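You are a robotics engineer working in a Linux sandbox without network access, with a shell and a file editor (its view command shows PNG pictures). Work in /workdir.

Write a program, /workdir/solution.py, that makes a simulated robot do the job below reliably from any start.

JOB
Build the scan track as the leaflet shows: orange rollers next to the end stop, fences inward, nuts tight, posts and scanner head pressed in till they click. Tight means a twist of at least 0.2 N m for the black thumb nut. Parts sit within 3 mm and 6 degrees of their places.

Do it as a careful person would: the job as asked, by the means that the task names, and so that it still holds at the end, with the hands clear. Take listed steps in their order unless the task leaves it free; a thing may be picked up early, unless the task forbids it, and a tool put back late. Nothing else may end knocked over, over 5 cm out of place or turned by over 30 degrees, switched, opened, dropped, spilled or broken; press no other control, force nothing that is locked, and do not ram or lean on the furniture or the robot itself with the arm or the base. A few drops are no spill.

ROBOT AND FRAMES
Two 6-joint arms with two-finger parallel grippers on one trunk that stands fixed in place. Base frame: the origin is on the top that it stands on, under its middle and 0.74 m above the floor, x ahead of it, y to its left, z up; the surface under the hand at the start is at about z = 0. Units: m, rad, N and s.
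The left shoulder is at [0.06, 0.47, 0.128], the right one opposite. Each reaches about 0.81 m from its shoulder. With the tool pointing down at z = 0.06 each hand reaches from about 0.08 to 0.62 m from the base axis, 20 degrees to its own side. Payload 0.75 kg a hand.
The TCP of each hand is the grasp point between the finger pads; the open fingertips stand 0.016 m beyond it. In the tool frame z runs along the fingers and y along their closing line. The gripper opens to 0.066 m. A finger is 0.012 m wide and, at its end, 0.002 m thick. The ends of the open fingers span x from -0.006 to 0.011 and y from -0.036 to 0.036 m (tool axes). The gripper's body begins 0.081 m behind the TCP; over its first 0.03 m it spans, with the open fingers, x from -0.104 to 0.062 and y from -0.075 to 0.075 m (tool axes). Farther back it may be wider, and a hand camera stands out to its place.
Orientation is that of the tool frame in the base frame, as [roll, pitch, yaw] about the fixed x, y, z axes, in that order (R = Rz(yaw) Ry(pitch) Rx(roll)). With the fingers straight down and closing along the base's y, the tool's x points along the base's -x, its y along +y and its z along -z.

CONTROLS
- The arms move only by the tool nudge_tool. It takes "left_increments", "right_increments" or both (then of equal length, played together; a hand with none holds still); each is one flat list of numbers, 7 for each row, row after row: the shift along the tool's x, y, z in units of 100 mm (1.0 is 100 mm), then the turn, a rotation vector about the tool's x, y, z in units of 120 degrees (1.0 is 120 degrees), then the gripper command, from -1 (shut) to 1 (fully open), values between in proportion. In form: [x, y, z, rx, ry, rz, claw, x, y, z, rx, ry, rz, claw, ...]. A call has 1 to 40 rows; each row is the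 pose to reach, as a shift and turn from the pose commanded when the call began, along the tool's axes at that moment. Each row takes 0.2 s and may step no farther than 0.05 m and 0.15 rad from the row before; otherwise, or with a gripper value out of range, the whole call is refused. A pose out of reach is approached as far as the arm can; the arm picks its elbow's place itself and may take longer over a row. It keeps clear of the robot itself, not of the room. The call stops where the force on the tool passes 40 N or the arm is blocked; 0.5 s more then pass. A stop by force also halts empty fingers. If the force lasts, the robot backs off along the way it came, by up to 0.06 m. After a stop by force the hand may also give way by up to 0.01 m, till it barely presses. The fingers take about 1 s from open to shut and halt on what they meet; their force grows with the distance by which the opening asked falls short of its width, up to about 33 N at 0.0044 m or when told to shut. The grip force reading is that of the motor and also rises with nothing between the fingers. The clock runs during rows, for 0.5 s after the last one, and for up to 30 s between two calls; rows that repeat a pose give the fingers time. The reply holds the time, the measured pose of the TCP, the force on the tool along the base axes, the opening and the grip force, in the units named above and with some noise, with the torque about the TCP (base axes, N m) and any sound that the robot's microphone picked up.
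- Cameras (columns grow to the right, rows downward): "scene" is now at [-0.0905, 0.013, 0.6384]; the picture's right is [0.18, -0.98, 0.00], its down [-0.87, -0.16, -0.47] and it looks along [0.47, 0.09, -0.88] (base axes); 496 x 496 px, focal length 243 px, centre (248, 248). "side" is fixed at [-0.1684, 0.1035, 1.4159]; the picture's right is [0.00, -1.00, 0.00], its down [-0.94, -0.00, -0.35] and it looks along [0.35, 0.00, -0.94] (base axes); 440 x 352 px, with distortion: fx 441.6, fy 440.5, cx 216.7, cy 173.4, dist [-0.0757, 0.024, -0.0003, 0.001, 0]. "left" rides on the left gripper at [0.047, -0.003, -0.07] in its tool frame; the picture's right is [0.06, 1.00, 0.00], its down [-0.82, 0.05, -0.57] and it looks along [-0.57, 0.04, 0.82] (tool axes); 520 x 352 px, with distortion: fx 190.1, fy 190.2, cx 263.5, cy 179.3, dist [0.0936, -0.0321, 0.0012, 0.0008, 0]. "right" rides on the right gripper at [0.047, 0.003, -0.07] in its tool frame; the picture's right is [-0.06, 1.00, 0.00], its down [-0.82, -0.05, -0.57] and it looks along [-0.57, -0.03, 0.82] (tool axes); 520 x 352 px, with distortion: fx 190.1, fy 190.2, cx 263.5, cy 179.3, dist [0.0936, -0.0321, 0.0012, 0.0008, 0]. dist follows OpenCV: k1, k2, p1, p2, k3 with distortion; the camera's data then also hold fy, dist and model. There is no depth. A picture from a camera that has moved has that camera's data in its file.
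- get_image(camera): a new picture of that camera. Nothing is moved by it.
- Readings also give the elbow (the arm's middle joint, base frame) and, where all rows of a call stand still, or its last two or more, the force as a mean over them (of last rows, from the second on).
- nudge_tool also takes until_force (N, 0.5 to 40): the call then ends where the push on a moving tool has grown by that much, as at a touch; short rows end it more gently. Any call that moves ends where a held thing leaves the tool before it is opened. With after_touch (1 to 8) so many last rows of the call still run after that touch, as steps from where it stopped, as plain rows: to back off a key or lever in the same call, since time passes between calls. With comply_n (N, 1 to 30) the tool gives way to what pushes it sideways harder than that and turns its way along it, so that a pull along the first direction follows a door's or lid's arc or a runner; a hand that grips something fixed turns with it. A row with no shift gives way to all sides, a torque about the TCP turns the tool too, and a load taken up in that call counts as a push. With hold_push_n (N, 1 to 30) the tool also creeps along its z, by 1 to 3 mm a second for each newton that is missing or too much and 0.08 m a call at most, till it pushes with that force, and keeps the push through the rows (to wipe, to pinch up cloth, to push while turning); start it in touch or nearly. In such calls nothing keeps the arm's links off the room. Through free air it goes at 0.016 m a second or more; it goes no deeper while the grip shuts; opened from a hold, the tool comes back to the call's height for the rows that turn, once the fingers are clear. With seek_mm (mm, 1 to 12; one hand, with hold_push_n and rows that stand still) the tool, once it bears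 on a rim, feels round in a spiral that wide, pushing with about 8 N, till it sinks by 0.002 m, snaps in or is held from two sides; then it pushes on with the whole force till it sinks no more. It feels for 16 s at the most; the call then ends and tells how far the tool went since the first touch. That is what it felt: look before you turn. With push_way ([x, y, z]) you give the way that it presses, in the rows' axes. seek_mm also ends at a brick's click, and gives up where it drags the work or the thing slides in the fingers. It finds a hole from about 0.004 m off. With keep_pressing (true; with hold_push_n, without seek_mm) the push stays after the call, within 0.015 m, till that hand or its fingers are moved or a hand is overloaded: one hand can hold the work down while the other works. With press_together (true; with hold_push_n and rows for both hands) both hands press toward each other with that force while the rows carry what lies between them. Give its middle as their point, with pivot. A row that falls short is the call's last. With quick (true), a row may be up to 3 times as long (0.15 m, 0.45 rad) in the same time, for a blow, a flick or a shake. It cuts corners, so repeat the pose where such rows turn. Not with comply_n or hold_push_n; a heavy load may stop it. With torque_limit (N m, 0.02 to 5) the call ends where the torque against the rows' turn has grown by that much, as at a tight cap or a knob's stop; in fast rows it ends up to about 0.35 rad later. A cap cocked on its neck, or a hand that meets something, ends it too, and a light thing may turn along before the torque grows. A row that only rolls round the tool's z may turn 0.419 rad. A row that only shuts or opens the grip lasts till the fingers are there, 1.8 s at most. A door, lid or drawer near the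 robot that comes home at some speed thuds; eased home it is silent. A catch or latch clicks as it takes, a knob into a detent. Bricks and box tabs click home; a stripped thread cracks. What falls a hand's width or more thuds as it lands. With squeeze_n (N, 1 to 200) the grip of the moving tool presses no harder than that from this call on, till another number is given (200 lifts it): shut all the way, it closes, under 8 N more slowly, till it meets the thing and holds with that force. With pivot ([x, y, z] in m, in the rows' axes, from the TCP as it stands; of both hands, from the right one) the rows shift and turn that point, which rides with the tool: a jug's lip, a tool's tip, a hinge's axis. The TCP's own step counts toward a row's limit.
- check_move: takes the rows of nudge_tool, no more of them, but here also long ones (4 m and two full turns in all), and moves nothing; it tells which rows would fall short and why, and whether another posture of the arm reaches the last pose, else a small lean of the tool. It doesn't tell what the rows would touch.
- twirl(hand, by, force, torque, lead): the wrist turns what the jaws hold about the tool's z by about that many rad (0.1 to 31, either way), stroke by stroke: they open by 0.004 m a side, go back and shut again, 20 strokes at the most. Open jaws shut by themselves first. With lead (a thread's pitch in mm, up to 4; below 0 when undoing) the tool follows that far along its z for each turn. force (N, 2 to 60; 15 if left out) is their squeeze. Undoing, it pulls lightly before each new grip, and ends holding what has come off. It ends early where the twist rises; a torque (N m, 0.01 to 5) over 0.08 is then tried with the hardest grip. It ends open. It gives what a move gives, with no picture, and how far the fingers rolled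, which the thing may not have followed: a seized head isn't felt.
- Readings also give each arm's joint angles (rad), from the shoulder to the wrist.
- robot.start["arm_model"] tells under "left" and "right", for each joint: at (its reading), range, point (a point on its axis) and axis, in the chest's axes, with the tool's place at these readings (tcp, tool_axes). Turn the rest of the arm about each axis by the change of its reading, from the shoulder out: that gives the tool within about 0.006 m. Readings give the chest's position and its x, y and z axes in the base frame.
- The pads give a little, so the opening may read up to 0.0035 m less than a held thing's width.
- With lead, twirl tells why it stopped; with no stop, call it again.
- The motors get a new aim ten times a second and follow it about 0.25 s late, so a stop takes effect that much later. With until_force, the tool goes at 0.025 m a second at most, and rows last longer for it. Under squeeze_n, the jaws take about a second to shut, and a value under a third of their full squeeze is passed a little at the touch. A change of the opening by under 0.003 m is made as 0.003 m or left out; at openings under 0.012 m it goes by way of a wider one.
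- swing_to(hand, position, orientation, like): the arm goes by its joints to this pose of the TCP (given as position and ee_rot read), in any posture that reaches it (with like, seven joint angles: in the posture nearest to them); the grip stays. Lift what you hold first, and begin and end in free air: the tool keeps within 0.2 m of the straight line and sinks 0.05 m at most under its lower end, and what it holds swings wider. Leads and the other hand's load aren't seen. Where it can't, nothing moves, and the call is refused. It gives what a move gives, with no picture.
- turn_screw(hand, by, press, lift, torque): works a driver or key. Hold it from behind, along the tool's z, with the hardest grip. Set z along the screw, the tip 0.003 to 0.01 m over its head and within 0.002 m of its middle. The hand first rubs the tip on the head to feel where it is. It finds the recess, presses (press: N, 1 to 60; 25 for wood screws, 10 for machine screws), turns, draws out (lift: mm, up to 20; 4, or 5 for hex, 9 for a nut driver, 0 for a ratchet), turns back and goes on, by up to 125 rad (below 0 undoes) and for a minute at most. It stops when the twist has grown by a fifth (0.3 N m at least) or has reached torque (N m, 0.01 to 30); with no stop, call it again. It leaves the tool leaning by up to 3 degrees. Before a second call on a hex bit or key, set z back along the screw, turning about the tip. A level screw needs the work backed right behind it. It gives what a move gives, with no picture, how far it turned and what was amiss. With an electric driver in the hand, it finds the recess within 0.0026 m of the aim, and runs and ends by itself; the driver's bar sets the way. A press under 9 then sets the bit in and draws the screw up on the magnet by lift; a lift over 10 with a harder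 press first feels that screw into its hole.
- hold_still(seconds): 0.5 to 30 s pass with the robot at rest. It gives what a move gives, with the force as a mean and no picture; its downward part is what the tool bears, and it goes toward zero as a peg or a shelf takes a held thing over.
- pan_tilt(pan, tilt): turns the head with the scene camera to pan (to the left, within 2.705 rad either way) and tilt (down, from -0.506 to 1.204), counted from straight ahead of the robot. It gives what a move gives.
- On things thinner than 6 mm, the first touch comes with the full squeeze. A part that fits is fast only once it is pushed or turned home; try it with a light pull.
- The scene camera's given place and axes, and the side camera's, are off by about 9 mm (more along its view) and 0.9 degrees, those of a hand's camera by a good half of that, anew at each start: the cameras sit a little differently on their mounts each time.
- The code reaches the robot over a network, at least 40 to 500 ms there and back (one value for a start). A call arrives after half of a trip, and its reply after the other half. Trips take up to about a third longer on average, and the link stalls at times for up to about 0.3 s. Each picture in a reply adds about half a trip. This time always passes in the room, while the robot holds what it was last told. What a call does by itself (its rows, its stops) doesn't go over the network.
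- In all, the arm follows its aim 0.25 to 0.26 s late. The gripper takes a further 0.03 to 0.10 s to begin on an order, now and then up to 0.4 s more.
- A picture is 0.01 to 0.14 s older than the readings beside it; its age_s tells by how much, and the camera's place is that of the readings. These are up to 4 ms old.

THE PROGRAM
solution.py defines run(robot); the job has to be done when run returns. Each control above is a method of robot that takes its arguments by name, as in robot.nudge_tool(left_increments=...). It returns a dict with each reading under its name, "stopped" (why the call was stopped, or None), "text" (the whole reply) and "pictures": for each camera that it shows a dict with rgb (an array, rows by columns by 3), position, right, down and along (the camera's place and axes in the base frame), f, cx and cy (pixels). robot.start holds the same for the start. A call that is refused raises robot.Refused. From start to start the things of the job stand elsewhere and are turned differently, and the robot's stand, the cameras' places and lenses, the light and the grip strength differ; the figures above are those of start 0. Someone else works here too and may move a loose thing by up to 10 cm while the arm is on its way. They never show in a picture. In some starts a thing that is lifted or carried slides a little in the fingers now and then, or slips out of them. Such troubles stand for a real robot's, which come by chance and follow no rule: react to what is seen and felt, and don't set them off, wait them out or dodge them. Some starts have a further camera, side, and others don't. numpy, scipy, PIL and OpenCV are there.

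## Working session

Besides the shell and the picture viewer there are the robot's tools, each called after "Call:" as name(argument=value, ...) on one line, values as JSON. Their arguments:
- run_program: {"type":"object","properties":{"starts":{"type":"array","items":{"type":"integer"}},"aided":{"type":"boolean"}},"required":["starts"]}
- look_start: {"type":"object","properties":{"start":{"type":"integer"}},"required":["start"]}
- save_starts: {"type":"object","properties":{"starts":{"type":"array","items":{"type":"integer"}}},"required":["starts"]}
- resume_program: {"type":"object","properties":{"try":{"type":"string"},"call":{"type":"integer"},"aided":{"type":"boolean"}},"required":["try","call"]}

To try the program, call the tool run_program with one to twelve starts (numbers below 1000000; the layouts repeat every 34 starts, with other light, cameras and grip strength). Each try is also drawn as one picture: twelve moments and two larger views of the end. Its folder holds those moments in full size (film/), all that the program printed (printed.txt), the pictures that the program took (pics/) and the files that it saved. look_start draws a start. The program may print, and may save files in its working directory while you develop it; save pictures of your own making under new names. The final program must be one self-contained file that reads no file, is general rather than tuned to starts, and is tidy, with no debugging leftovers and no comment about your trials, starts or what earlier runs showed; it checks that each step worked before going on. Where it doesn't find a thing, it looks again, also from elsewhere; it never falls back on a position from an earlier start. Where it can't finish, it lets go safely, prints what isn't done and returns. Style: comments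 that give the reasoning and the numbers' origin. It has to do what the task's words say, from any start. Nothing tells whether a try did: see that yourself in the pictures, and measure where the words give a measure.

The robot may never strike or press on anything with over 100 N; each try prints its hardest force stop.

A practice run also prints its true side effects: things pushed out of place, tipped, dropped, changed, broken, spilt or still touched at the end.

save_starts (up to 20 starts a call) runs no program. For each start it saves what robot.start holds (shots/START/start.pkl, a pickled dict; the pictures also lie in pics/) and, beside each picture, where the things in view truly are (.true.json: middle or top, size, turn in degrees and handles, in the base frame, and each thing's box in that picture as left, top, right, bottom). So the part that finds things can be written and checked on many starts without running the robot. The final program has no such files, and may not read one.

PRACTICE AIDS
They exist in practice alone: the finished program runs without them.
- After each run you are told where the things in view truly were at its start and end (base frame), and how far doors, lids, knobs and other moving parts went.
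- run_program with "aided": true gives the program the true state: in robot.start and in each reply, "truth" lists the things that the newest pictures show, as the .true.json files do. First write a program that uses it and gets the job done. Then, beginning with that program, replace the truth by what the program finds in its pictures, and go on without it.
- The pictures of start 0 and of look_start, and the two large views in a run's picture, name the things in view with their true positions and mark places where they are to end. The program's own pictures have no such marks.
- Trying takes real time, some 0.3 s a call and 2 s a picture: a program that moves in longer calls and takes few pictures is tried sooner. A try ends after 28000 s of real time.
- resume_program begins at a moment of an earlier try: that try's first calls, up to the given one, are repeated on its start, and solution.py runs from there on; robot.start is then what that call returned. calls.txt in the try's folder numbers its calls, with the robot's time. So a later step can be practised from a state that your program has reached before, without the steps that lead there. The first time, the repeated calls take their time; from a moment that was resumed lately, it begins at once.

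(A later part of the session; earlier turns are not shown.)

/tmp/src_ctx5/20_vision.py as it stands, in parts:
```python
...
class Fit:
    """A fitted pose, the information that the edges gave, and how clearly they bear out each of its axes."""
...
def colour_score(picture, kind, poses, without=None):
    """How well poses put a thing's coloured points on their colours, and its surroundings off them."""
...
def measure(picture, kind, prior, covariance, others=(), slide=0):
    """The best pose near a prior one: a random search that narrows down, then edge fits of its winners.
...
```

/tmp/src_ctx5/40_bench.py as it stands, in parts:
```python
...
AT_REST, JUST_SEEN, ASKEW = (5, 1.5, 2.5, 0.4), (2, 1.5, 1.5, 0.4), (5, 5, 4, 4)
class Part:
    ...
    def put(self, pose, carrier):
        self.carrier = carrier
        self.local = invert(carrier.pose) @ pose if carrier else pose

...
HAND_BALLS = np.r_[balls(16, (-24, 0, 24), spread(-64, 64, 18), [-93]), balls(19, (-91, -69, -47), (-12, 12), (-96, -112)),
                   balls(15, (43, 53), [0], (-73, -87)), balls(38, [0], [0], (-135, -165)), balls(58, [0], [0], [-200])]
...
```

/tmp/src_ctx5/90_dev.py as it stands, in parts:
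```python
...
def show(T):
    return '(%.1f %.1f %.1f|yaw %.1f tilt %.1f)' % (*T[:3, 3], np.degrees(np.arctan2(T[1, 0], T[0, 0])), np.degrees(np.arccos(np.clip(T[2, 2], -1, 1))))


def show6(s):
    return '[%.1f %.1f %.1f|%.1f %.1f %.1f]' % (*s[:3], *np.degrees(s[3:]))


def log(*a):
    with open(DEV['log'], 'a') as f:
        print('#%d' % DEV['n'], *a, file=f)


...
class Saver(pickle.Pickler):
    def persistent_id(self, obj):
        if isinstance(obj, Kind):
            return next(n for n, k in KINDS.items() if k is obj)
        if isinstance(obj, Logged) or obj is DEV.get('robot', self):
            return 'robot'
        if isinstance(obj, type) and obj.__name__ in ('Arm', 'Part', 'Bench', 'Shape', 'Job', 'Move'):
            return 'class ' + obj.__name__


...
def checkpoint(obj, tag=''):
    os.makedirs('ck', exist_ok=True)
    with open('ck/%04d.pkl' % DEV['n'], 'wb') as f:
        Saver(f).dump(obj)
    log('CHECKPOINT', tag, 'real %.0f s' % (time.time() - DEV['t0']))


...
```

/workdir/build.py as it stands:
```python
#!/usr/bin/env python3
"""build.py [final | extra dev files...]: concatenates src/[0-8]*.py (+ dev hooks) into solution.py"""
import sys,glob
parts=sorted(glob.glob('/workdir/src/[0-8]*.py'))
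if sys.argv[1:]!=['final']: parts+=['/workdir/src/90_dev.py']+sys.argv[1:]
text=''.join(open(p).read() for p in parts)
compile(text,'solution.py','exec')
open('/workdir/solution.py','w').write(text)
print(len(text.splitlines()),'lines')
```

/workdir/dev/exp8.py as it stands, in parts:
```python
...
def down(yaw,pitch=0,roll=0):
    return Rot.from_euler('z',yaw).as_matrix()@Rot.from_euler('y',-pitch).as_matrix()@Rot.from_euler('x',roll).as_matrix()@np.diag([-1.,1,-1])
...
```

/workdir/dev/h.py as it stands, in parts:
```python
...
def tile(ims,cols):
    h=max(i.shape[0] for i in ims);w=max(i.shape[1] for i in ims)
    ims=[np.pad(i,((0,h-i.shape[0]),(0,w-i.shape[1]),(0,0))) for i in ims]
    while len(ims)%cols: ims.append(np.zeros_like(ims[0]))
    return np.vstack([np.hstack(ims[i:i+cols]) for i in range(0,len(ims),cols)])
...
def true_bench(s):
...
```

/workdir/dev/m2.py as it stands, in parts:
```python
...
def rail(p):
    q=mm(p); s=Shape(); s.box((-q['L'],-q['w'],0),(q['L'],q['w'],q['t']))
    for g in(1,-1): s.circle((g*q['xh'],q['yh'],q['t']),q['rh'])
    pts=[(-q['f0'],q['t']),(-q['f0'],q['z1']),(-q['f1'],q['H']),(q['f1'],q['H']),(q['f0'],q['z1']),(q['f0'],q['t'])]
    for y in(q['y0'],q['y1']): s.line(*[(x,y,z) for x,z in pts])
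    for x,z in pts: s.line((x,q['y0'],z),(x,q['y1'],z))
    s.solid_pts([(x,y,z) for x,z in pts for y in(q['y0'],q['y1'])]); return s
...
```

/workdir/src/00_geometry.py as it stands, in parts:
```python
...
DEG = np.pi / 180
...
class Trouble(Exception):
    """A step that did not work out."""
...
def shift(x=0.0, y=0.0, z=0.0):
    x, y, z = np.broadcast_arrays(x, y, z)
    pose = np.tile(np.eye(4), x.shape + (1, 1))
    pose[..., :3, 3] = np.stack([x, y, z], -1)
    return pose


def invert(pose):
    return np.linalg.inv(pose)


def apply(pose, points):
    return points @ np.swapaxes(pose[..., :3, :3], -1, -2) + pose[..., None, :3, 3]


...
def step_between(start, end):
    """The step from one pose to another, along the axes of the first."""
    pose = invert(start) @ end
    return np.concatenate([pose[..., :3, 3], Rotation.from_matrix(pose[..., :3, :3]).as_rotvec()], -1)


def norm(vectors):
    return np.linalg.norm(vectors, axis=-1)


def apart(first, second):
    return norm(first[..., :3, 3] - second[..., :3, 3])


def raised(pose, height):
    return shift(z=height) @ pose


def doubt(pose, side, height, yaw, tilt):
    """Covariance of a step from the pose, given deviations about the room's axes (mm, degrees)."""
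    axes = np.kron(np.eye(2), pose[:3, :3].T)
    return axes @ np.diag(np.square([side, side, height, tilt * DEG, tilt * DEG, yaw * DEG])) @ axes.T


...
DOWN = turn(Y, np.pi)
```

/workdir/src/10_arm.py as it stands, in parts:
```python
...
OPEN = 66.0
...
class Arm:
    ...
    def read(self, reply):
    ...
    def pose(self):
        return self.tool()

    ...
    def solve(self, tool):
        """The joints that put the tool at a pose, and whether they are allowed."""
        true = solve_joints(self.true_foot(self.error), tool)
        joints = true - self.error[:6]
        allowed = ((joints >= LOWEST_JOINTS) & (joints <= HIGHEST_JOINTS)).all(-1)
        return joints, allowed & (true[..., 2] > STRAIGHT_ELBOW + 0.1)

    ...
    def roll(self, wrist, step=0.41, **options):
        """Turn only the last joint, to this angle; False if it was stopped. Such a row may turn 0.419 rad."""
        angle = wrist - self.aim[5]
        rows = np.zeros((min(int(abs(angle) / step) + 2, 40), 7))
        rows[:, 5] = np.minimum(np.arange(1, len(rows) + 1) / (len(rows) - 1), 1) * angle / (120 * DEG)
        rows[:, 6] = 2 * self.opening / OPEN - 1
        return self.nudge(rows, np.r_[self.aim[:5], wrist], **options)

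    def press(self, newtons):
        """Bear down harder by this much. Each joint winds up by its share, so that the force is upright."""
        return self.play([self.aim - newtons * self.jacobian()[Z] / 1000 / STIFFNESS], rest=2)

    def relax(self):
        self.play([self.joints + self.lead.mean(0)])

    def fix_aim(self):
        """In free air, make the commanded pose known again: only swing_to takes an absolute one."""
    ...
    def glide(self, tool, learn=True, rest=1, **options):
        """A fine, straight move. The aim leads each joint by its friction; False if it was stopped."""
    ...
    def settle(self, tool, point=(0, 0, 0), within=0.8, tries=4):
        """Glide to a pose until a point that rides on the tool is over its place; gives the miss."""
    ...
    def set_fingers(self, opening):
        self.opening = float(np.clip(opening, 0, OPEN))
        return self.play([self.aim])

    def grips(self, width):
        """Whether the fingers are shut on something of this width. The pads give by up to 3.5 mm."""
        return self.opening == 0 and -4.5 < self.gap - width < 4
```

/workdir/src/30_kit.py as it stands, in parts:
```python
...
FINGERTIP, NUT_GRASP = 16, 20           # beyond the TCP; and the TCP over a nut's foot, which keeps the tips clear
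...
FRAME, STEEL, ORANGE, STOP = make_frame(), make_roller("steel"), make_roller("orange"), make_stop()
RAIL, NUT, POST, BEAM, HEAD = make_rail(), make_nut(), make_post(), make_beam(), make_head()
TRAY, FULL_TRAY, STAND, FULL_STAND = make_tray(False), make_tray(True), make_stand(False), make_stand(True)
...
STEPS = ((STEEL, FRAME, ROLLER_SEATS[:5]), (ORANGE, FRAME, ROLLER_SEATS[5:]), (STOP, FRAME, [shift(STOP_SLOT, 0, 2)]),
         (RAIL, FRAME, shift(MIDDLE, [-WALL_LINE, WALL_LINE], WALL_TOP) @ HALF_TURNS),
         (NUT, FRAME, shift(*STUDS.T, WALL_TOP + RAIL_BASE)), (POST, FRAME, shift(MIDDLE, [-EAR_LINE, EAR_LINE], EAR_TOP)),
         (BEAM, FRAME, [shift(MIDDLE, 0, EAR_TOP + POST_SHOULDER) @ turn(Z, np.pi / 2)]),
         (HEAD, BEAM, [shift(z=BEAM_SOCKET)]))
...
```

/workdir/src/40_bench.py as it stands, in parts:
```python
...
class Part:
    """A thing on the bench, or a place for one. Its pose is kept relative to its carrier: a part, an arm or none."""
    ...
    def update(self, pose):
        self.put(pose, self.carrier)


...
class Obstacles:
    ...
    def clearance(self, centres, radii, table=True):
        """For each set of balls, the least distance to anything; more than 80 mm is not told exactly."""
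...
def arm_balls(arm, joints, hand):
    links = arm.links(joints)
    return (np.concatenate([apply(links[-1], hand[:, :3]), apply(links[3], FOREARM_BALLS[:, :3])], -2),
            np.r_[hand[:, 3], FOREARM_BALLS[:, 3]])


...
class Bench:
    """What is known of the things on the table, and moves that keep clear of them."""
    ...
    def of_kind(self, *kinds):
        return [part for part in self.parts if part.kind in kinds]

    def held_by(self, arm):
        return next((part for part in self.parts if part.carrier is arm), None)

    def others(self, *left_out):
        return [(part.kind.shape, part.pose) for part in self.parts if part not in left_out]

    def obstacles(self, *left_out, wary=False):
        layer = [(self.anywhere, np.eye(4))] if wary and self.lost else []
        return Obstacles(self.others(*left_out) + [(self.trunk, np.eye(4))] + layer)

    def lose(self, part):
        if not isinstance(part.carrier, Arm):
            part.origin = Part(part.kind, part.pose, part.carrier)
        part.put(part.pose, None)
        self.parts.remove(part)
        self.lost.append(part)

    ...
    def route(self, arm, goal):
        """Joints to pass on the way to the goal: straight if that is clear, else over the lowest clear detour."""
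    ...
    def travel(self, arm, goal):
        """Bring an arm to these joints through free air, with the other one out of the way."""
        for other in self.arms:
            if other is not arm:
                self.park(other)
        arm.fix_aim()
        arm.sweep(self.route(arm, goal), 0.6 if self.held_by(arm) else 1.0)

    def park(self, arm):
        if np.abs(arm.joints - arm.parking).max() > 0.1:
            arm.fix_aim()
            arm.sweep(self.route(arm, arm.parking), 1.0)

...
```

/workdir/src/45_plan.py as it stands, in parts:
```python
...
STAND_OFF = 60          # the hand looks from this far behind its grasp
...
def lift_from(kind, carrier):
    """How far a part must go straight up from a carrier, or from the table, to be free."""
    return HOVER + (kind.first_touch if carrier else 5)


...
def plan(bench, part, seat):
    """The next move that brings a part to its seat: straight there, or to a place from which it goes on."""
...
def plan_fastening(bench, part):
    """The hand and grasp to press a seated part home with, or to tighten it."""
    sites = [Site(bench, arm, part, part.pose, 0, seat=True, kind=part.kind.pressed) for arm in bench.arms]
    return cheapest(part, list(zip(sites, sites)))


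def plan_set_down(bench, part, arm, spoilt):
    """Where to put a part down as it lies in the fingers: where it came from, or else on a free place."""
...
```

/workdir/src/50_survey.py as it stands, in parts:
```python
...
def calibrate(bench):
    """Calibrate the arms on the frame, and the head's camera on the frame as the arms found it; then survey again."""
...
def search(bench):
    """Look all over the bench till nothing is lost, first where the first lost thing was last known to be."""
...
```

```bash
cd /workdir && grep -c "look_for_lost" src/50_survey.py && cat > src/60_job.py <<'EOF'


# ----------------------------------------------------------------------------------- the job

CONTACT = 6.0           # N; joint friction alone reads up to about 4
HARDEST_PUSH = 34.0     # N; a push fit takes up to 25, and a call stops at 40
TIGHT = 0.40            # N m: the 0.2 asked for, 0.1 of the wrist's friction, and a margin
NUT_TRAVEL, NUT_PITCH = 8.4, 1.25       # from where a nut rests on its stud down to the rail; per turn
# Where a blocked part is tried next. Its chamfers catch it from about 2 mm off.
PECKS = [(0, 0), (0, 0), (0, 0), (1.8, 0), (-0.9, 1.6), (-0.9, -1.6), (0, 0), (-2.5, 0), (1.3, 2.2), (1.3, -2.2)]


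def sits(part, place):
    """A part that is caught on an edge stands 10 mm or more too high there; pictures tell heights to 2 mm."""
    kind = part.kind
    misses = apply(part.pose, kind.probes) - apply(place.pose @ kind.alike, kind.probes)
    misses = misses[norm(misses).max(1).argmin()]
    log('  misfit %.1f %.1f' % (norm(misses[:, :2]).max(), misses[:, Z].max()))
    return norm(misses[:, :2]).max() < 4.5 and misses[:, Z].max() < 5.5 + kind.proud


class Job:
    def __init__(self, robot):
        self.bench = Bench(robot)
        self.seats = []         # those still to fill, in the leaflet's order
        self.trying = None      # the part and the move under way

    # Looking

    def see(self, picture, part, *covariances, slide=0):
        """Measure a part near its known pose, searching wider if need be; False if the picture does not show it."""
        best = Fit(part.pose)
        for covariance in covariances:
            fit = measure(picture, part.kind, part.pose, covariance, self.bench.others(part), slide)
            if fit.score > best.score + 0.05:
                best = fit
            if best.score > 0.4:
                break
        if best.score < part.kind.least_fit or colour_score(picture, part.kind, best.pose, without="steel") < -0.5:
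            return False
        part.update(best.pose)
        return True

    def see_carrier(self, picture, carrier):
        """Measuring what a part rests on, or is to, takes out what error the arm has in this posture."""
        if not carrier or carrier.kind is TRAY:     # the tray's notched walls are only roughly modelled
            return
        self.see_carrier(picture, carrier.carrier)
        deviations = STEADY if carrier.kind is FRAME else carrier.doubt
        fit = measure(picture, carrier.kind, carrier.pose, doubt(carrier.pose, *deviations), self.bench.others(carrier))
        if fit.score > carrier.kind.least_fit:
            carrier.update(fit.pose)
        elif fit.support.mean() < 0.26 and not carrier.carrier:
            self.bench.lose(carrier)
            raise Trouble(f"the {carrier.kind.name} is not where it was")

    def see_lying(self, arm, part):
        picture = self.bench.picture(arm.hand)
        self.see_carrier(picture, part.carrier)
        if self.see(picture, part, doubt(part.pose, *part.doubt), doubt(part.pose, *ASKEW), slide=2 * part.kind.slide):
            return
        if not part.seat:
            self.bench.lose(part)
        raise Trouble(f"a {part.kind.name} is not where it was")

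    def see_held(self, arm, part, carrier):
        """Measure a part in the fingers, which fix it well only along their closing line: it may slide and swivel."""
        if not arm.grips(part.kind.width):
            raise Trouble(f"the {part.kind.name} has left the fingers")
        picture = self.bench.picture(arm.hand)
        self.see_carrier(picture, carrier)
        axes = np.kron(np.eye(2), part.local[:3, :3].T)
        axes[:3, 3:] = part.local[:3, :3].T @ np.cross(part.local[:3, 3], np.eye(3))
        deviations = np.array([(2, 0.8, 2, 1, 3, 0.8), (7, 1.5, 7, 2.5, 12, 2.5)]) * np.repeat([1, DEG], 3)
        return self.see(picture, part, *[axes @ np.diag(each ** 2) @ axes.T for each in deviations], slide=part.kind.slide // 2)

    # Picking and placing

    def reach_for(self, part, choose):
        """Bring the open fingers around a part by the move that choose() plans, looking at it twice on the way."""
        for _ in range(4):
            move = choose()
            if not move:
                raise Trouble(f"no hand can reach the {part.kind.name} as needed")
            log('PLAN', part.kind.name, move.arm.hand, 'cost %.1f' % move.cost, 'final', move.goal in self.seats, show(part.pose @ move.pick), move.goal and show(move.goal.pose @ move.drop))
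            arm, planned = move.arm, part.pose @ move.pick
            self.trying = part, move
            arm.opening = OPEN
            self.bench.travel(arm, arm.solve(planned @ shift(z=-STAND_OFF))[0])
            self.see_lying(arm, part)
            change = step_between(planned, part.pose @ move.pick)
            if norm(change[:3]) > 12 or norm(change[3:]) > 6 * DEG:
                continue
            arm.settle(part.pose @ move.pick @ shift(z=-36), within=2.5, tries=2)
            self.see_lying(arm, part)
            if apart(planned, part.pose @ move.pick) > 15:
                arm.glide(arm.pose @ shift(z=-24))
                continue
            if part.seat:
                part.update(part.seat.pose @ shift(z=self.height_left(part)))
            arm.opening = move.opening
            for back in (24, 10, 0):
                miss = arm.settle(part.pose @ move.pick @ shift(z=-back), within=1.5, tries=2)
                log('  pick', back, miss, arm.force)
            return move
        raise Trouble(f"the {part.kind.name} does not stay put")

    def height_left(self, part):
        """How far a seated part still has to go down."""
        if part.kind is NUT:
            return max(NUT_TRAVEL - NUT_PITCH * part.rolled / (2 * np.pi), 0.5)
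        return np.clip(part.pose[Z, 3] - part.seat.pose[Z, 3], 0, part.kind.proud + 1)

    def pick(self, part, move):
        arm, kind = move.arm, part.kind
        arm.set_fingers(0)
        log('  closed', '%.1f' % arm.gap, arm.reply[arm.hand + '_finger_force'], show6(step_between(part.pose @ move.pick, arm.pose)), arm.force)
        if not arm.grips(kind.width):
            raise Trouble(f"the fingers missed the {kind.name}")
        part.origin = Part(kind, part.pose, part.carrier)
        part.put(arm.pose @ invert(move.grasp), arm)
        if not arm.glide(raised(arm.pose, lift_from(kind, part.origin.carrier)), learn=False):
            raise Trouble(f"the {kind.name} could not be lifted: {arm.stopped}")
        log('  lifted', '%.1f' % arm.gap, arm.force)

    def lower(self, part, arm, tool, touch):
        """Lower a part in steps short enough to press only lightly on what it meets; gives how it lies from its goal."""
        point = part.local[:3, 3]
        arm.settle(raised(tool, touch + 9), point, tries=1)
        miss = arm.settle(raised(tool, touch + 4), point, within=1.0, tries=3)
        log('  over', miss, arm.force)
        for height in np.arange(touch, -12, -4.0):
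            free = arm.glide(raised(tool, height), learn=False)
            if not arm.grips(part.kind.width):
                raise Trouble(f"the {part.kind.name} has left the fingers")
            miss = (apply(arm.pose, point[None]) - apply(tool, point[None]))[0]
            log('  down %.1f' % height, miss, arm.force)
            if not free or arm.force[Z] > CONTACT + 3 * (miss[Z] > 3) or miss[Z] - height > 8:
                break
        return miss

    def insert(self, part, arm, goal):
        """Lower a held part into its goal, anew and a little aside while it is blocked. A nut only meets its stud."""
        kind, clicks, unseen = part.kind, arm.clicks, 0
        touch = kind.first_touch if goal.carrier else 0
        for offset in PECKS:
            unseen += not self.see_held(arm, part, goal.carrier)
            if unseen > 2:
                raise Trouble(f"the {kind.name} is not seen in the fingers")
            tools = goal.pose @ kind.alike @ invert(part.local)
            tool = shift(*offset) @ tools[norm(step_between(arm.pose, tools)[:, 3:]).argmin()]
            miss = self.lower(part, arm, tool, touch)
            part.fast = bool(kind.pressed) and arm.clicks > clicks
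            if part.fast or (not goal.carrier and miss[Z] < 6):
                return
            if goal.carrier and kind is NUT:
                if norm(miss[:2]) < 2 and miss[Z] < touch + 3 and self.start_thread(part, arm):
                    return
            elif miss[Z] < (touch + kind.proud) / 2:
                self.see_held(arm, part, goal.carrier)
                # What is pressed in sticks already, and lifting it again would take its carrier along.
                if sits(part, goal) or (kind.pressed and part.pose[Z, 3] < goal.pose[Z, 3] + touch - 6):
                    return
            if not arm.glide(raised(arm.pose, max(touch + 12 - miss[Z], 5)), learn=False):
                raise Trouble(f"the {kind.name} could not be lifted again: {arm.stopped}")
            arm.fix_aim()
        raise Trouble(f"the {kind.name} does not go into its place")

    def withdraw(self, arm):
        arm.glide(arm.pose @ shift(z=-30), learn=False)
        arm.opening = OPEN
        arm.glide(arm.pose @ shift(z=30 - STAND_OFF))

    def deliver(self, part, move):
        """Carry a held part to the move's goal and leave it there."""
        arm, goal, kind = move.arm, move.goal, part.kind
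        self.bench.travel(arm, arm.solve(raised(goal.pose @ move.drop, lift_from(kind, goal.carrier)))[0])
        self.insert(part, arm, goal)
        arm.relax()
        arm.set_fingers(kind.width + kind.spare)
        part.put(goal.pose, goal.carrier)
        part.doubt = JUST_SEEN
        if goal in self.seats and (kind is NUT or part.fast):       # the pull or the click has shown it
            part.seat = goal
        part.update(raised(goal.pose, self.height_left(part) if part.seat else kind.proud * (goal in self.seats)))
        self.withdraw(arm)

    def fit(self, part, seat):
        """Bring a part to its seat, by way of another place if no one grasp will do."""
        for _ in range(3):
            move = self.reach_for(part, lambda: plan(self.bench, part, seat))
            self.pick(part, move)
            self.deliver(part, move)
            if not part.seat:
                self.see_lying(move.arm, part)
                part.seat = seat if move.goal is seat and sits(part, seat) else None
            if part.seat:
                log('RESULT', part.kind.name, show6(step_between(seat.pose, part.pose)))
                return
        raise Trouble(f"the {part.kind.name} does not sit in its seat")

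    # Fastening

    def free_roll(self, arm):
        """The wrist's widest range about its angle over which the hand's body stays clear."""
        wrists = np.arange(-2.8, 2.81, 0.1)
        joints = np.c_[np.tile(arm.joints[:5], (len(wrists), 1)), wrists]
        blocked = wrists[self.bench.obstacles().clearance(*arm_balls(arm, joints, HAND_BALLS)) < 15]
        return (blocked[blocked < arm.joints[5]].max(initial=-2.9) + 0.1, blocked[blocked > arm.joints[5]].min(initial=2.9) - 0.1)

    def start_thread(self, part, arm):
        """Give the nut its first turn; True if a light pull then shows that the stud holds it."""
        first = arm.joints[5]
        arm.press(4 - arm.force[Z])
        arm.roll(self.free_roll(arm)[1], torque_limit=0.25)
        part.rolled, start = arm.joints[5] - first, arm.pose
        log('  first turn %.2f' % part.rolled, arm.force, '%.2f' % arm.twist)
        for height in (3, 6, 9):
            arm.glide(raised(start, height), learn=False)
            log('  pull', height, '%.1f' % (arm.pose[Z, 3] - start[Z, 3]), arm.force)
            if arm.pose[Z, 3] > start[Z, 3] + 3:
                arm.glide(raised(start, 10), learn=False)
                arm.roll(first)
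                return False
            if arm.force[Z] < -CONTACT - 1:
                break
        return True

    def screw_down(self, part, arm):
        """Turn a nut in long strokes till the twist rises, then in small steps till it is tight."""
        first, last = self.free_roll(arm)
        for _ in range(int(60 / (last - first)) + 4):
            arm.fix_aim()
            arm.roll(first)
            joints = arm.solve(part.seat.pose @ shift(z=NUT_GRASP + self.height_left(part)) @ DOWN)[0]
            miss = arm.settle(arm.tool(np.r_[joints[:5], first]), within=1.2, tries=3)
            arm.set_fingers(NUT.width)
            arm.set_fingers(0)
            log('  regrip', miss, '%.1f' % arm.gap, arm.force)
            if not arm.grips(NUT.width):
                raise Trouble("the fingers missed a nut on its stud")
            # A stop takes effect a quarter of a second late, so the strokes slow down near the rail.
            free = arm.roll(last, 0.41 if self.height_left(part) > 2.2 else 0.15, torque_limit=0.2)
            part.rolled += arm.joints[5] - first
            log('  stroke %.1f' % part.rolled, free, '%.2f' % arm.twist, '%.1f' % arm.gap, arm.force)
            # Before it has come most of the way, a nut that will not turn is not on the rail.
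            part.fast = not free and self.tighten(arm, last) and self.height_left(part) < 0.4 * NUT_TRAVEL
            if part.fast:
                return
            arm.set_fingers(NUT.width + NUT.spare)
        raise Trouble("a nut does not come tight")

    def tighten(self, arm, last):
        """On the rail, a nut takes 1.15 N m more for each rad, so a step adds 0.06; a weak grip slips a little early."""
        twists = [0] * 8
        while len(twists) < 28 and arm.aim[5] < last + 0.1 and arm.roll(arm.aim[5] + 0.05):
            twists.append(arm.twist)
            log('  tighten %.3f %.2f' % (arm.joints[5], arm.twist), '%.1f' % arm.gap)
            if np.mean(twists[-2:]) > TIGHT or np.mean(twists[-8:]) > TIGHT - 0.07:
                return True
        return False

    def press_home(self, part, arm):
        """Push a part that stands in its seat, harder and harder, until it clicks."""
        clicks, start = arm.clicks, arm.pose
        if part.kind.pressed.width:
            arm.set_fingers(0)
        arm.glide(raised(start, -3), learn=False)
        for _ in range(20):
            slid = arm.pose[:3, 3] - start[:3, 3]
            log('  press', slid, arm.force, '%.1f' % arm.gap)
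            slipped = norm(slid[:2]) > 5 or slid[Z] < -8 - part.kind.proud
            if arm.clicks > clicks or arm.force[Z] > HARDEST_PUSH or slipped or not arm.press(4):
                break
        part.fast = arm.clicks > clicks
        if not part.fast:
            raise Trouble(f"the {part.kind.name} did not click")

    def fasten(self, part):
        move = self.reach_for(part, lambda: plan_fastening(self.bench, part))
        (self.screw_down if part.kind is NUT else self.press_home)(part, move.arm)
        move.arm.relax()
        move.arm.set_fingers(move.opening)
        self.withdraw(move.arm)

    # The whole, and what to do when a step fails

    def set_down(self, part, arm):
        spoilt = []
        while len(spoilt) < 3 and arm.grips(part.kind.width):
            arm.glide(raised(arm.pose, 20), learn=False)
            move = plan_set_down(self.bench, part, arm, spoilt)
            if not move:
                break
            log('SET DOWN', part.kind.name, 'cost %.1f' % move.cost, show(move.goal.pose))
            try:
                return self.deliver(part, move)
            except Trouble as trouble:
                log('TROUBLE setting down', trouble)
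                spoilt.append(move.goal)
                if part.carrier is not arm:
                    return

    def clear_hands(self):
        """After a trouble, leave both hands empty, open and clear of the work."""
        for arm in self.bench.arms:
            part = self.bench.held_by(arm)
            if part:
                self.set_down(part, arm)
            if part and part.carrier is arm:
                # With no place to be had, it is lowered onto whatever lies below, and then looked for.
                while arm.grips(part.kind.width) and arm.force[Z] < CONTACT + 3 and arm.pose[Z, 3] > FINGERTIP + 4:
                    if not arm.glide(raised(arm.pose, -5), learn=False):
                        break
                self.bench.lose(part)
            if arm.opening < OPEN:
                arm.relax()
                arm.set_fingers(max(arm.opening, arm.gap + 12))
                self.withdraw(arm)

    def attempt(self, action, *arguments):
        for count in itertools.count(1):
            try:
                self.clear_hands()
                return action(*arguments)
            except Trouble as trouble:
                log('TROUBLE', trouble)
                if count == 7:
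                    raise
                print(f"{trouble}; trying again")
            if self.trying:
                part, move = self.trying
                part.failures.append((move.arm, move.grasp))
            self.trying = None

    def fill(self, seat):
        search(self.bench)
        parts = self.bench.of_kind(seat.kind)
        part = next((part for part in parts if part.seat is seat), None)
        if not part:
            loose = [part for part in parts if not part.seat]
            moves = [plan(self.bench, part, seat) for part in loose]
            part = loose[np.argmin([move.cost if move else np.inf for move in moves])]
            self.fit(part, seat)
        if (part.kind is NUT or part.kind.pressed) and not part.fast:
            self.fasten(part)
        part.put(seat.pose, seat.carrier)
        self.trying = None

    def prepare(self):
        calibrate(self.bench)
        search(self.bench)
        for kind, base, poses in STEPS:
            carrier = self.bench.of_kind(base)[0]
            seats = [Part(kind, carrier.pose @ pose, carrier) for pose in poses]
            # The seats far from the parts come first, while the hand can still lean in over the near ones.
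            self.seats += sorted(seats, key=lambda seat: -apart(seat.pose, self.bench.of_kind(kind)[0].pose))

    def build(self):
        while self.seats:
            checkpoint(self, self.seats[0].kind.name)
            self.attempt(self.fill, self.seats[0])
            self.seats.pop(0)

    def stand_clear(self):
        for arm in self.bench.arms:
            self.bench.park(arm)


def run(robot):
    job = Job(robot)
    try:
        job.attempt(job.prepare)
        job.build()
        print("the scan track is built")
    except Trouble as trouble:
        print(f"stopped: {trouble}. Not done:", ", ".join(seat.kind.name for seat in job.seats) or "all steps")
    try:
        job.attempt(job.stand_clear)
    except Trouble as trouble:
        print(f"the hands are not clear: {trouble}")
EOF
cat dev/t_plan.py; cat dev/t_det.py; cat dev/e_late.py
```

```text
3
from h import *
def tilt(T): return np.degrees(np.arccos(-T[2,2]))
for s in map(int,sys.argv[1:]):
    b=true_bench(s); F=b.of_kind(FRAME)[0]; out=[]; t0=time.time()
    for kind,seats in STEPS:
        if kind.name[:3] not in os.environ.get('K',kind.name):
            for p,S in zip(b.of_kind(kind),seats): p.put(F.pose@S,F)
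            continue
        loose=[p for p in b.of_kind(kind)]; mid=np.mean([p.pose for p in loose],0); o=[]
        for seat in sorted(seats,key=lambda S:-apart(F.pose@S,mid)):
            ms=[(plan(b,p,seat),p) for p in loose]; ms=[m for m in ms if m[0]]
            if not ms: o.append('FAIL'); loose.pop().put(F.pose@seat,F); continue
            m,p=min(ms,key=lambda m:m[0].cost); txt=''
            for _ in range(4):
                a=m.arm; txt+='%s%.0f'%(a.hand[0].upper(),m.cost)+('(%.0f,%.0f)'%(tilt(p.pose@m.pick),tilt(m.goal@m.drop)) if m.cost>4 else '')+('~' if m.opening>kind.width+kind.spare or kind is RAIL and abs(m.pick[2,1])>.05 else '')
                try:
                    st='a'; a.joints=a.parking.copy(); a.gap=a.opening=66; j=a.solve(p.pose@m.pick@shift(z=-STAND_OFF))[0]; b.route(a,j)
                    st='b'; a.joints=a.solve(raised(p.pose@m.pick,lift_from(kind,p.carrier)))[0]; a.gap=a.opening=kind.width; p.carrier=a; p.local=invert(m.grasp)
                    b.route(a,a.solve(raised(m.goal@m.drop,lift_from(kind,m.carrier)))[0])
                except Trouble:
                    txt+='NOWAY'+st
                    if os.environ.get('V'):
                        goal=j if st=='a' else a.solve(raised(m.goal@m.drop,lift_from(kind,m.carrier)))[0]; held=b.held_by(a); hand=hand_balls(a.gap,held and (kind.shape,held.local)); J=np.linspace(a.joints,goal,12)
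                        print(kind.name,st,a.hand,show(a.tool()),show(a.tool(goal)),a.joints,goal,held and held.kind.name)
                        for q in b.parts+[None]:
                            if q is held and q: continue
                            c=Obstacles([(q.kind.shape,q.pose) if q else (b.trunk,np.eye(4))]).clearance(*arm_balls(a,J,hand),False)
                            if c.min()<15: print('   ',q.kind.name if q else 'trunk',c.round())
                        print('   top',[a.solve_leaning(raised(t,60)) for t in a.tool(J[[0,-1]])])
                p.put(m.goal,m.carrier)
                if kind in(STEEL,ORANGE): p.update(p.pose@kind.alike[(p.pose@kind.alike)[:,2,2].argmax()])
                if m.final: break
                txt+='>' if m.carrier else '>t>'; m=plan(b,p,seat)
                if not m: txt+='FAIL'; break
            o.append(txt); loose.remove(p)
        out.append(kind.name[:3]+' '+' '.join(o))
    print(s,' | '.join(out),'%.0fs'%(time.time()-t0),flush=True)
from h import *
def evalu(tag,b,pic,T,im=None):
    b.parts=[]
    for k,n in((FRAME,1),(LEAFLET,1),(TRAY,1),(STAND,1),(RAIL,2),(STOP,1),(BEAM,1),(NUT,4)): spot(b,pic,k,n)
    F=b.of_kind(FRAME)[0]; out=[]
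    ref=[t for t in T if 'frame' in t['name']][0]; C=shift(*(1000*np.array(ref['centre'][:2])))@turn(Z,ref['yaw']*DEG)@invert(F.pose)
    out.append('frame dyaw %.0f'%yaw_of(C))
    for k,name in((ORANGE,'brake'),(RAIL,'rail'),(STOP,'end stop'),(BEAM,'beam'),(NUT,'nut')):
        tr=[t for t in T if name in t['name']]; e=[]
        for t in tr:
            P=[C@p.pose for p in b.of_kind(k)]; 
            if not P: e.append('-'); continue
            q=min(P,key=lambda q:norm(q[:2,3]-1000*np.array(t['centre'][:2]))); d=norm(q[:2,3]-1000*np.array(t['centre'][:2]))
            e.append('%.0f'%d+('/%.0f'%((yaw_of(q)-t['yaw']+180)%360-180) if k is RAIL else ''))
        out.append(name+' '+','.join(e))
    for k in(STAND,LEAFLET): out.append(k.name+' '+' '.join('%.0f,%.0f,%.0f'%(*(C@p.pose)[:2,3],yaw_of(C@p.pose)) for p in b.of_kind(k)))
    print(tag,' | '.join(out),flush=True)
    if im is not None:
        for p in b.parts: draw(im,pic,p.kind,p.pose,3,r=1)
ims=[]
for a in sys.argv[1:]:
    if '_' in a:
        L=load_log(a); b=load_ck(a,60); n=next(k for k in range(50,70) if L[k][0]=='get_image'); pic=pic_at(L,n,b); s=int(a.split('start')[1])
    else:
        s=int(a); st=shot(s); b=Bench(Fake(st)); b.robot=One(st); pic=b.picture('scene')
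    im=canvas(pic,3); evalu(a,b,pic,things(s%34),im); ims.append(crop(im,3,60,60,420,280))
save(tile(ims[:4],1))


def experiment(robot):
    job = Job(robot)
    survey(job.bench); calibrate(job.bench); survey(job.bench)
    job.build(STEPS[3:])
    for arm in job.bench.arms:
        job.bench.park(arm)
```

```bash
cd /workdir && python3 - <<'EOF'
def sub(p,pairs):
    s=open(p).read()
    for a,b in pairs:
        assert s.count(a)==1,(p,a,s.count(a))
        s=s.replace(a,b)
    open(p,'w').write(s)
sub('src/60_job.py',[
(' or colour_score(picture, part.kind, best.pose, without="steel") < -0.5:',':'),
('''        if self.see(picture, part, doubt(part.pose, *part.doubt), doubt(part.pose, *ASKEW), slide=2 * part.kind.slide):
            return
        if not part.seat:
            self.bench.lose(part)
        raise Trouble(f"a {part.kind.name} is not where it was")
''','''        seen = self.see(picture, part, doubt(part.pose, *part.doubt), doubt(part.pose, *ASKEW), slide=2 * part.kind.slide)
        if part.seat:       # then its carrier tells best where it is
            part.update(part.seat.pose @ shift(z=height_left(part)))
        elif not seen:
            self.bench.lose(part)
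            raise Trouble(f"a {part.kind.name} is not where it was")
'''),
('''            if part.seat:
                part.update(part.seat.pose @ shift(z=self.height_left(part)))
''',''),
('''    def height_left(self, part):
        """How far a seated part still has to go down."""
        if part.kind is NUT:
            return max(NUT_TRAVEL - NUT_PITCH * part.rolled / (2 * np.pi), 0.5)
        return np.clip(part.pose[Z, 3] - part.seat.pose[Z, 3], 0, part.kind.proud + 1)

''',''),
('''class Job:
''','''def height_left(part):
    """How far a part that stands in its seat still has to go down."""
    if part.kind is NUT:
        return max(NUT_TRAVEL - NUT_PITCH * part.rolled / (2 * np.pi), 0.5)
    return np.clip(part.pose[Z, 3] - part.seat.pose[Z, 3], 0, part.kind.proud + 1)


class Job:
'''),
('''        part.put(goal.pose, goal.carrier)
        part.doubt = JUST_SEEN
        if goal in self.seats and (kind is NUT or part.fast):       # the pull or the click has shown it
            part.seat = goal
        part.update(raised(goal.pose, self.height_left(part) if part.seat else kind.proud * (goal in self.seats)))
''','''        part.put(goal.pose, goal.carrier)
        part.doubt = JUST_SEEN
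        if goal in self.seats:
            part.update(raised(goal.pose, NUT_TRAVEL if kind is NUT else kind.proud))
            part.seat = goal if kind is NUT or part.fast else None      # the pull or the click has shown it
'''),
('''    def screw_down(self, part, arm):''','''    def screw_down(self, part, arm, hold):'''),
('part.seat.pose @ shift(z=NUT_GRASP + self.height_left(part)) @ DOWN','part.seat.pose @ shift(z=height_left(part)) @ hold'),
('0.41 if self.height_left(part)','0.41 if height_left(part)'),
('and self.height_left(part) < 0.4','and height_left(part) < 0.4'),
('''        (self.screw_down if part.kind is NUT else self.press_home)(part, move.arm)
''','''        if part.kind is NUT:
            self.screw_down(part, move.arm, move.pick)
        else:
            self.press_home(part, move.arm)
'''),
])
sub('src/40_bench.py',[
('''    def lose(self, part):
''','''    def lose(self, part):
        if part in self.lost:
            return
''')])
sub('src/90_dev.py',[("('Arm', 'Part', 'Bench', 'Shape', 'Job', 'Move')","('Arm', 'Part', 'Bench', 'Shape', 'Job', 'Move', 'Site')")])
EOF
cat > dev/t_plan.py <<'EOF'
from h import *
def tilt(T): return np.degrees(np.arccos(-T[2,2]))
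for s in map(int,sys.argv[1:]):
    b=true_bench(s); out=[]; t0=time.time()
    for kind,base,poses in STEPS:
        F=b.of_kind(base)[0]; seats=[Part(kind,F.pose@p,F) for p in poses]
        if kind.name[:3] not in os.environ.get('K',kind.name):
            for p,S in zip(b.of_kind(kind),seats): p.put(S.pose,F)
            continue
        loose=[p for p in b.of_kind(kind)]; o=[]
        for seat in sorted(seats,key=lambda S:-apart(S.pose,loose[0].pose)):
            ms=[(plan(b,p,seat),p) for p in loose]; ms=[m for m in ms if m[0]]
            if not ms: o.append('FAIL'); loose.pop().put(seat.pose,F); continue
            m,p=min(ms,key=lambda m:m[0].cost); txt=''
            for _ in range(4):
                a=m.arm; txt+='%s%.0f'%(a.hand[0].upper(),m.cost)+('(%.0f,%.0f)'%(tilt(p.pose@m.pick),tilt(m.goal.pose@m.drop)) if m.cost>8 else '')+('~' if m.opening>kind.width+kind.spare or kind is RAIL and abs(m.pick[2,1])>.05 else '')
                try:
                    st='a'; a.joints=a.parking.copy(); a.gap=a.opening=66; j=a.solve(p.pose@m.pick@shift(z=-STAND_OFF))[0]; b.route(a,j)
                    st='b'; a.joints=a.solve(raised(p.pose@m.pick,lift_from(kind,p.carrier)))[0]; a.gap=a.opening=kind.width; p.origin=Part(kind,p.pose,p.carrier); p.carrier=a; p.local=invert(m.grasp)
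                    j=a.solve(raised(m.goal.pose@m.drop,lift_from(kind,m.goal.carrier)))[0]; b.route(a,j); a.joints=j
                    if os.environ.get('D') and not plan_set_down(b,p,a,[]): txt+='NODOWN'
                except Trouble: txt+='NOWAY'+st
                p.put(m.goal.pose,m.goal.carrier)
                if m.goal is seat:
                    if kind is NUT or kind.pressed:
                        f=plan_fastening(b,p); txt+='!%s%.0f/%.0f'%(f.arm.hand[0].upper(),f.cost,tilt(p.pose@f.pick)) if f else '!FAIL'
                    break
                txt+='>' if m.goal.carrier else '>t>'; m=plan(b,p,seat)
                if not m: txt+='FAIL'; break
            o.append(txt); loose.remove(p)
        out.append(kind.name[:3]+' '+' '.join(o))
    print(s,' | '.join(out),'%.0fs'%(time.time()-t0),flush=True)
EOF
(D=1 timeout 500 python3 dev/t_plan.py 0 2 5 > /tmp/p1.txt 2>&1 &) ; K="nut pos sca" timeout 500 python3 dev/t_plan.py $(seq 6 22) > /tmp/p2.txt 2>&1; sleep 20; cat /tmp/p1.txt /tmp/p2.txt
```

```text
0 ste L0 L0 L0 L1 L1 | ora L0 L0 | end R3 | rai L1 L2 | nut L2!L4/0 L4!L4/0 R12(0,0)>t>L2!L4/0 R12(10,10)>t>L2!L4/0 | pos L12(45,45)!L0/0 R1!L0/0 | bea R11(35,35) | sca R13(45,45)!L0/0 8s
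2 ste L1 L0 L0 L1 L1 | ora L4 L7 | end R0 | rai R2 R16(18,15)~>t>R1 | nut R10(0,0)>t>L0!L0/0 R12(10,10)>t>L1!L1/0 R2!R4/0 R2!R4/0 | pos R0!R0/0 R1!R1/15 | bea R1 | sca R0!R1/10 9s
5 ste L0 L0 L0 L1 L1 | ora L1 L0 | end R0 | rai L1 L4~ | nut R10(0,0)>t>L0!L0/0 R11(0,0)>t>L1!L1/0 R2!R4/0 R3!R4/0 | pos R1!L0/0 R6!L2/20 | bea R9(35,35) | sca R4!L1/10 7s
6 nut R10(0,0)>t>L0!L0/0 R11(0,0)>t>L1!L1/0 R2!R4/0 R2!R4/0 | pos R1!L0/0 R6!L1/15 | sca R4!L0/5 2s
7 nut R11(0,0)>t>L1!L1/0 R11(0,0)>t>L1!L1/0 R2!R4/0 R3!R4/0 | pos R0!L0/0 R3!L2/20 | sca R2!L1/15 1s
8 nut R12(10,10)>t>L2!L1/0 R13(10,10)>t>L2!L1/0 R2!R4/0 R2!R4/0 | pos R0!R0/0 R0!R0/5 | sca R0!R0/5 2s
9 nut R14(20,20)>t>L2!L1/0 R11(10,10)>t>L1!L1/0 R2!R4/0 R13(10,10)>t>R2!R4/0 | pos R0!R0/0 R0!R1/10 | sca R0!R0/5 2s
10 nut L1!L0/0 R11(0,0)>t>L1!L1/0 R11(0,0)>t>L1!L1/0 R2!L1/0 | pos R4!L0/0 L8(40,40)!L0/0 | sca R11(40,40)!L0/0 4s
11 nut R10(0,0)>t>L0!L0/0 R11(0,0)>t>L1!L1/0 R2!R5/0 R2!L1/0 | pos R2!L0/0 R6!L0/0 | sca R7!L0/0 2s
12 nut R11(10,10)>t>L1!L1/0 R11(10,10)>t>L1!L1/0 R2!R4/0 R2!R4/0 | pos R0!L0/0 R1!L1/10 | sca R1!L0/5 2s
13 nut R11(0,0)>t>L1!L1/0 R10(0,0)>t>L0!L0/0 R2!L1/0 R3!R4/0 | pos R0!L0/0 R2!L0/0 | sca R1!L0/0 3s
14 nut R11(0,0)>t>L1!L1/0 R2!R4/0 R12(10,10)>t>L1!L1/0 R2!R4/0 | pos R0!R0/0 R1!R2/20 | sca R1!R1/15 1s
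15 nut R11(0,0)>t>L1!L1/0 R11(0,0)>t>L1!L1/0 R2!R4/0 R2!R4/0 | pos R0!L0/0 R2!L1/15 | sca R1!L1/10 2s
16 nut L0!L0/0 L2!L1/0 R13(0,0)>t>L3!L5/0 R11(4,4)>t>L1!L1/0 | pos R7!L0/0 L12(45,45)!L0/5 | sca R16(50,50)!L0/0 2s
17 nut R11(10,10)>t>L1!L1/0 R11(10,10)>t>L1!L1/0 R2!L1/0 R2!R4/0 | pos R0!L0/0 R1!L0/5 | sca R1!L0/0 1s
18 nut R11(0,0)>t>L1!L1/0 R11(4,4)>t>L1!L1/0 R2!R4/0 R2!R4/0 | pos R0!R0/0 R0!R1/15 | sca R0!R0/5 1s
19 nut L2!L4/0 L1!L1/0 L2!L4/0 R11(10,10)>t>L1!L1/0 | pos L5!L0/0 R2!L0/0 | sca L10(40,40)!L0/0 2s
20 nut R11(0,0)>t>L1!L1/0 R11(0,0)>t>L1!L1/0 R2!R4/0 R2!R4/0 | pos R0!L0/0 R5!L3/20 | sca R3!L1/15 3s
21 nut R11(0,0)>t>L1!L1/0 R11(0,0)>t>L1!L1/0 R2!R4/0 R2!R4/0 | pos R0!L0/0 R2!L1/15 | sca R1!L1/10 1s
22 nut R11(0,0)>t>L1!L1/0 R11(0,0)>t>L1!L1/0 R2!R4/0 R2!R4/0 | pos R0!L0/0 R3!L2/20 | sca R2!L1/15 1s
```

```bash
cd /workdir && python3 build.py
```

```text
2027 lines
```

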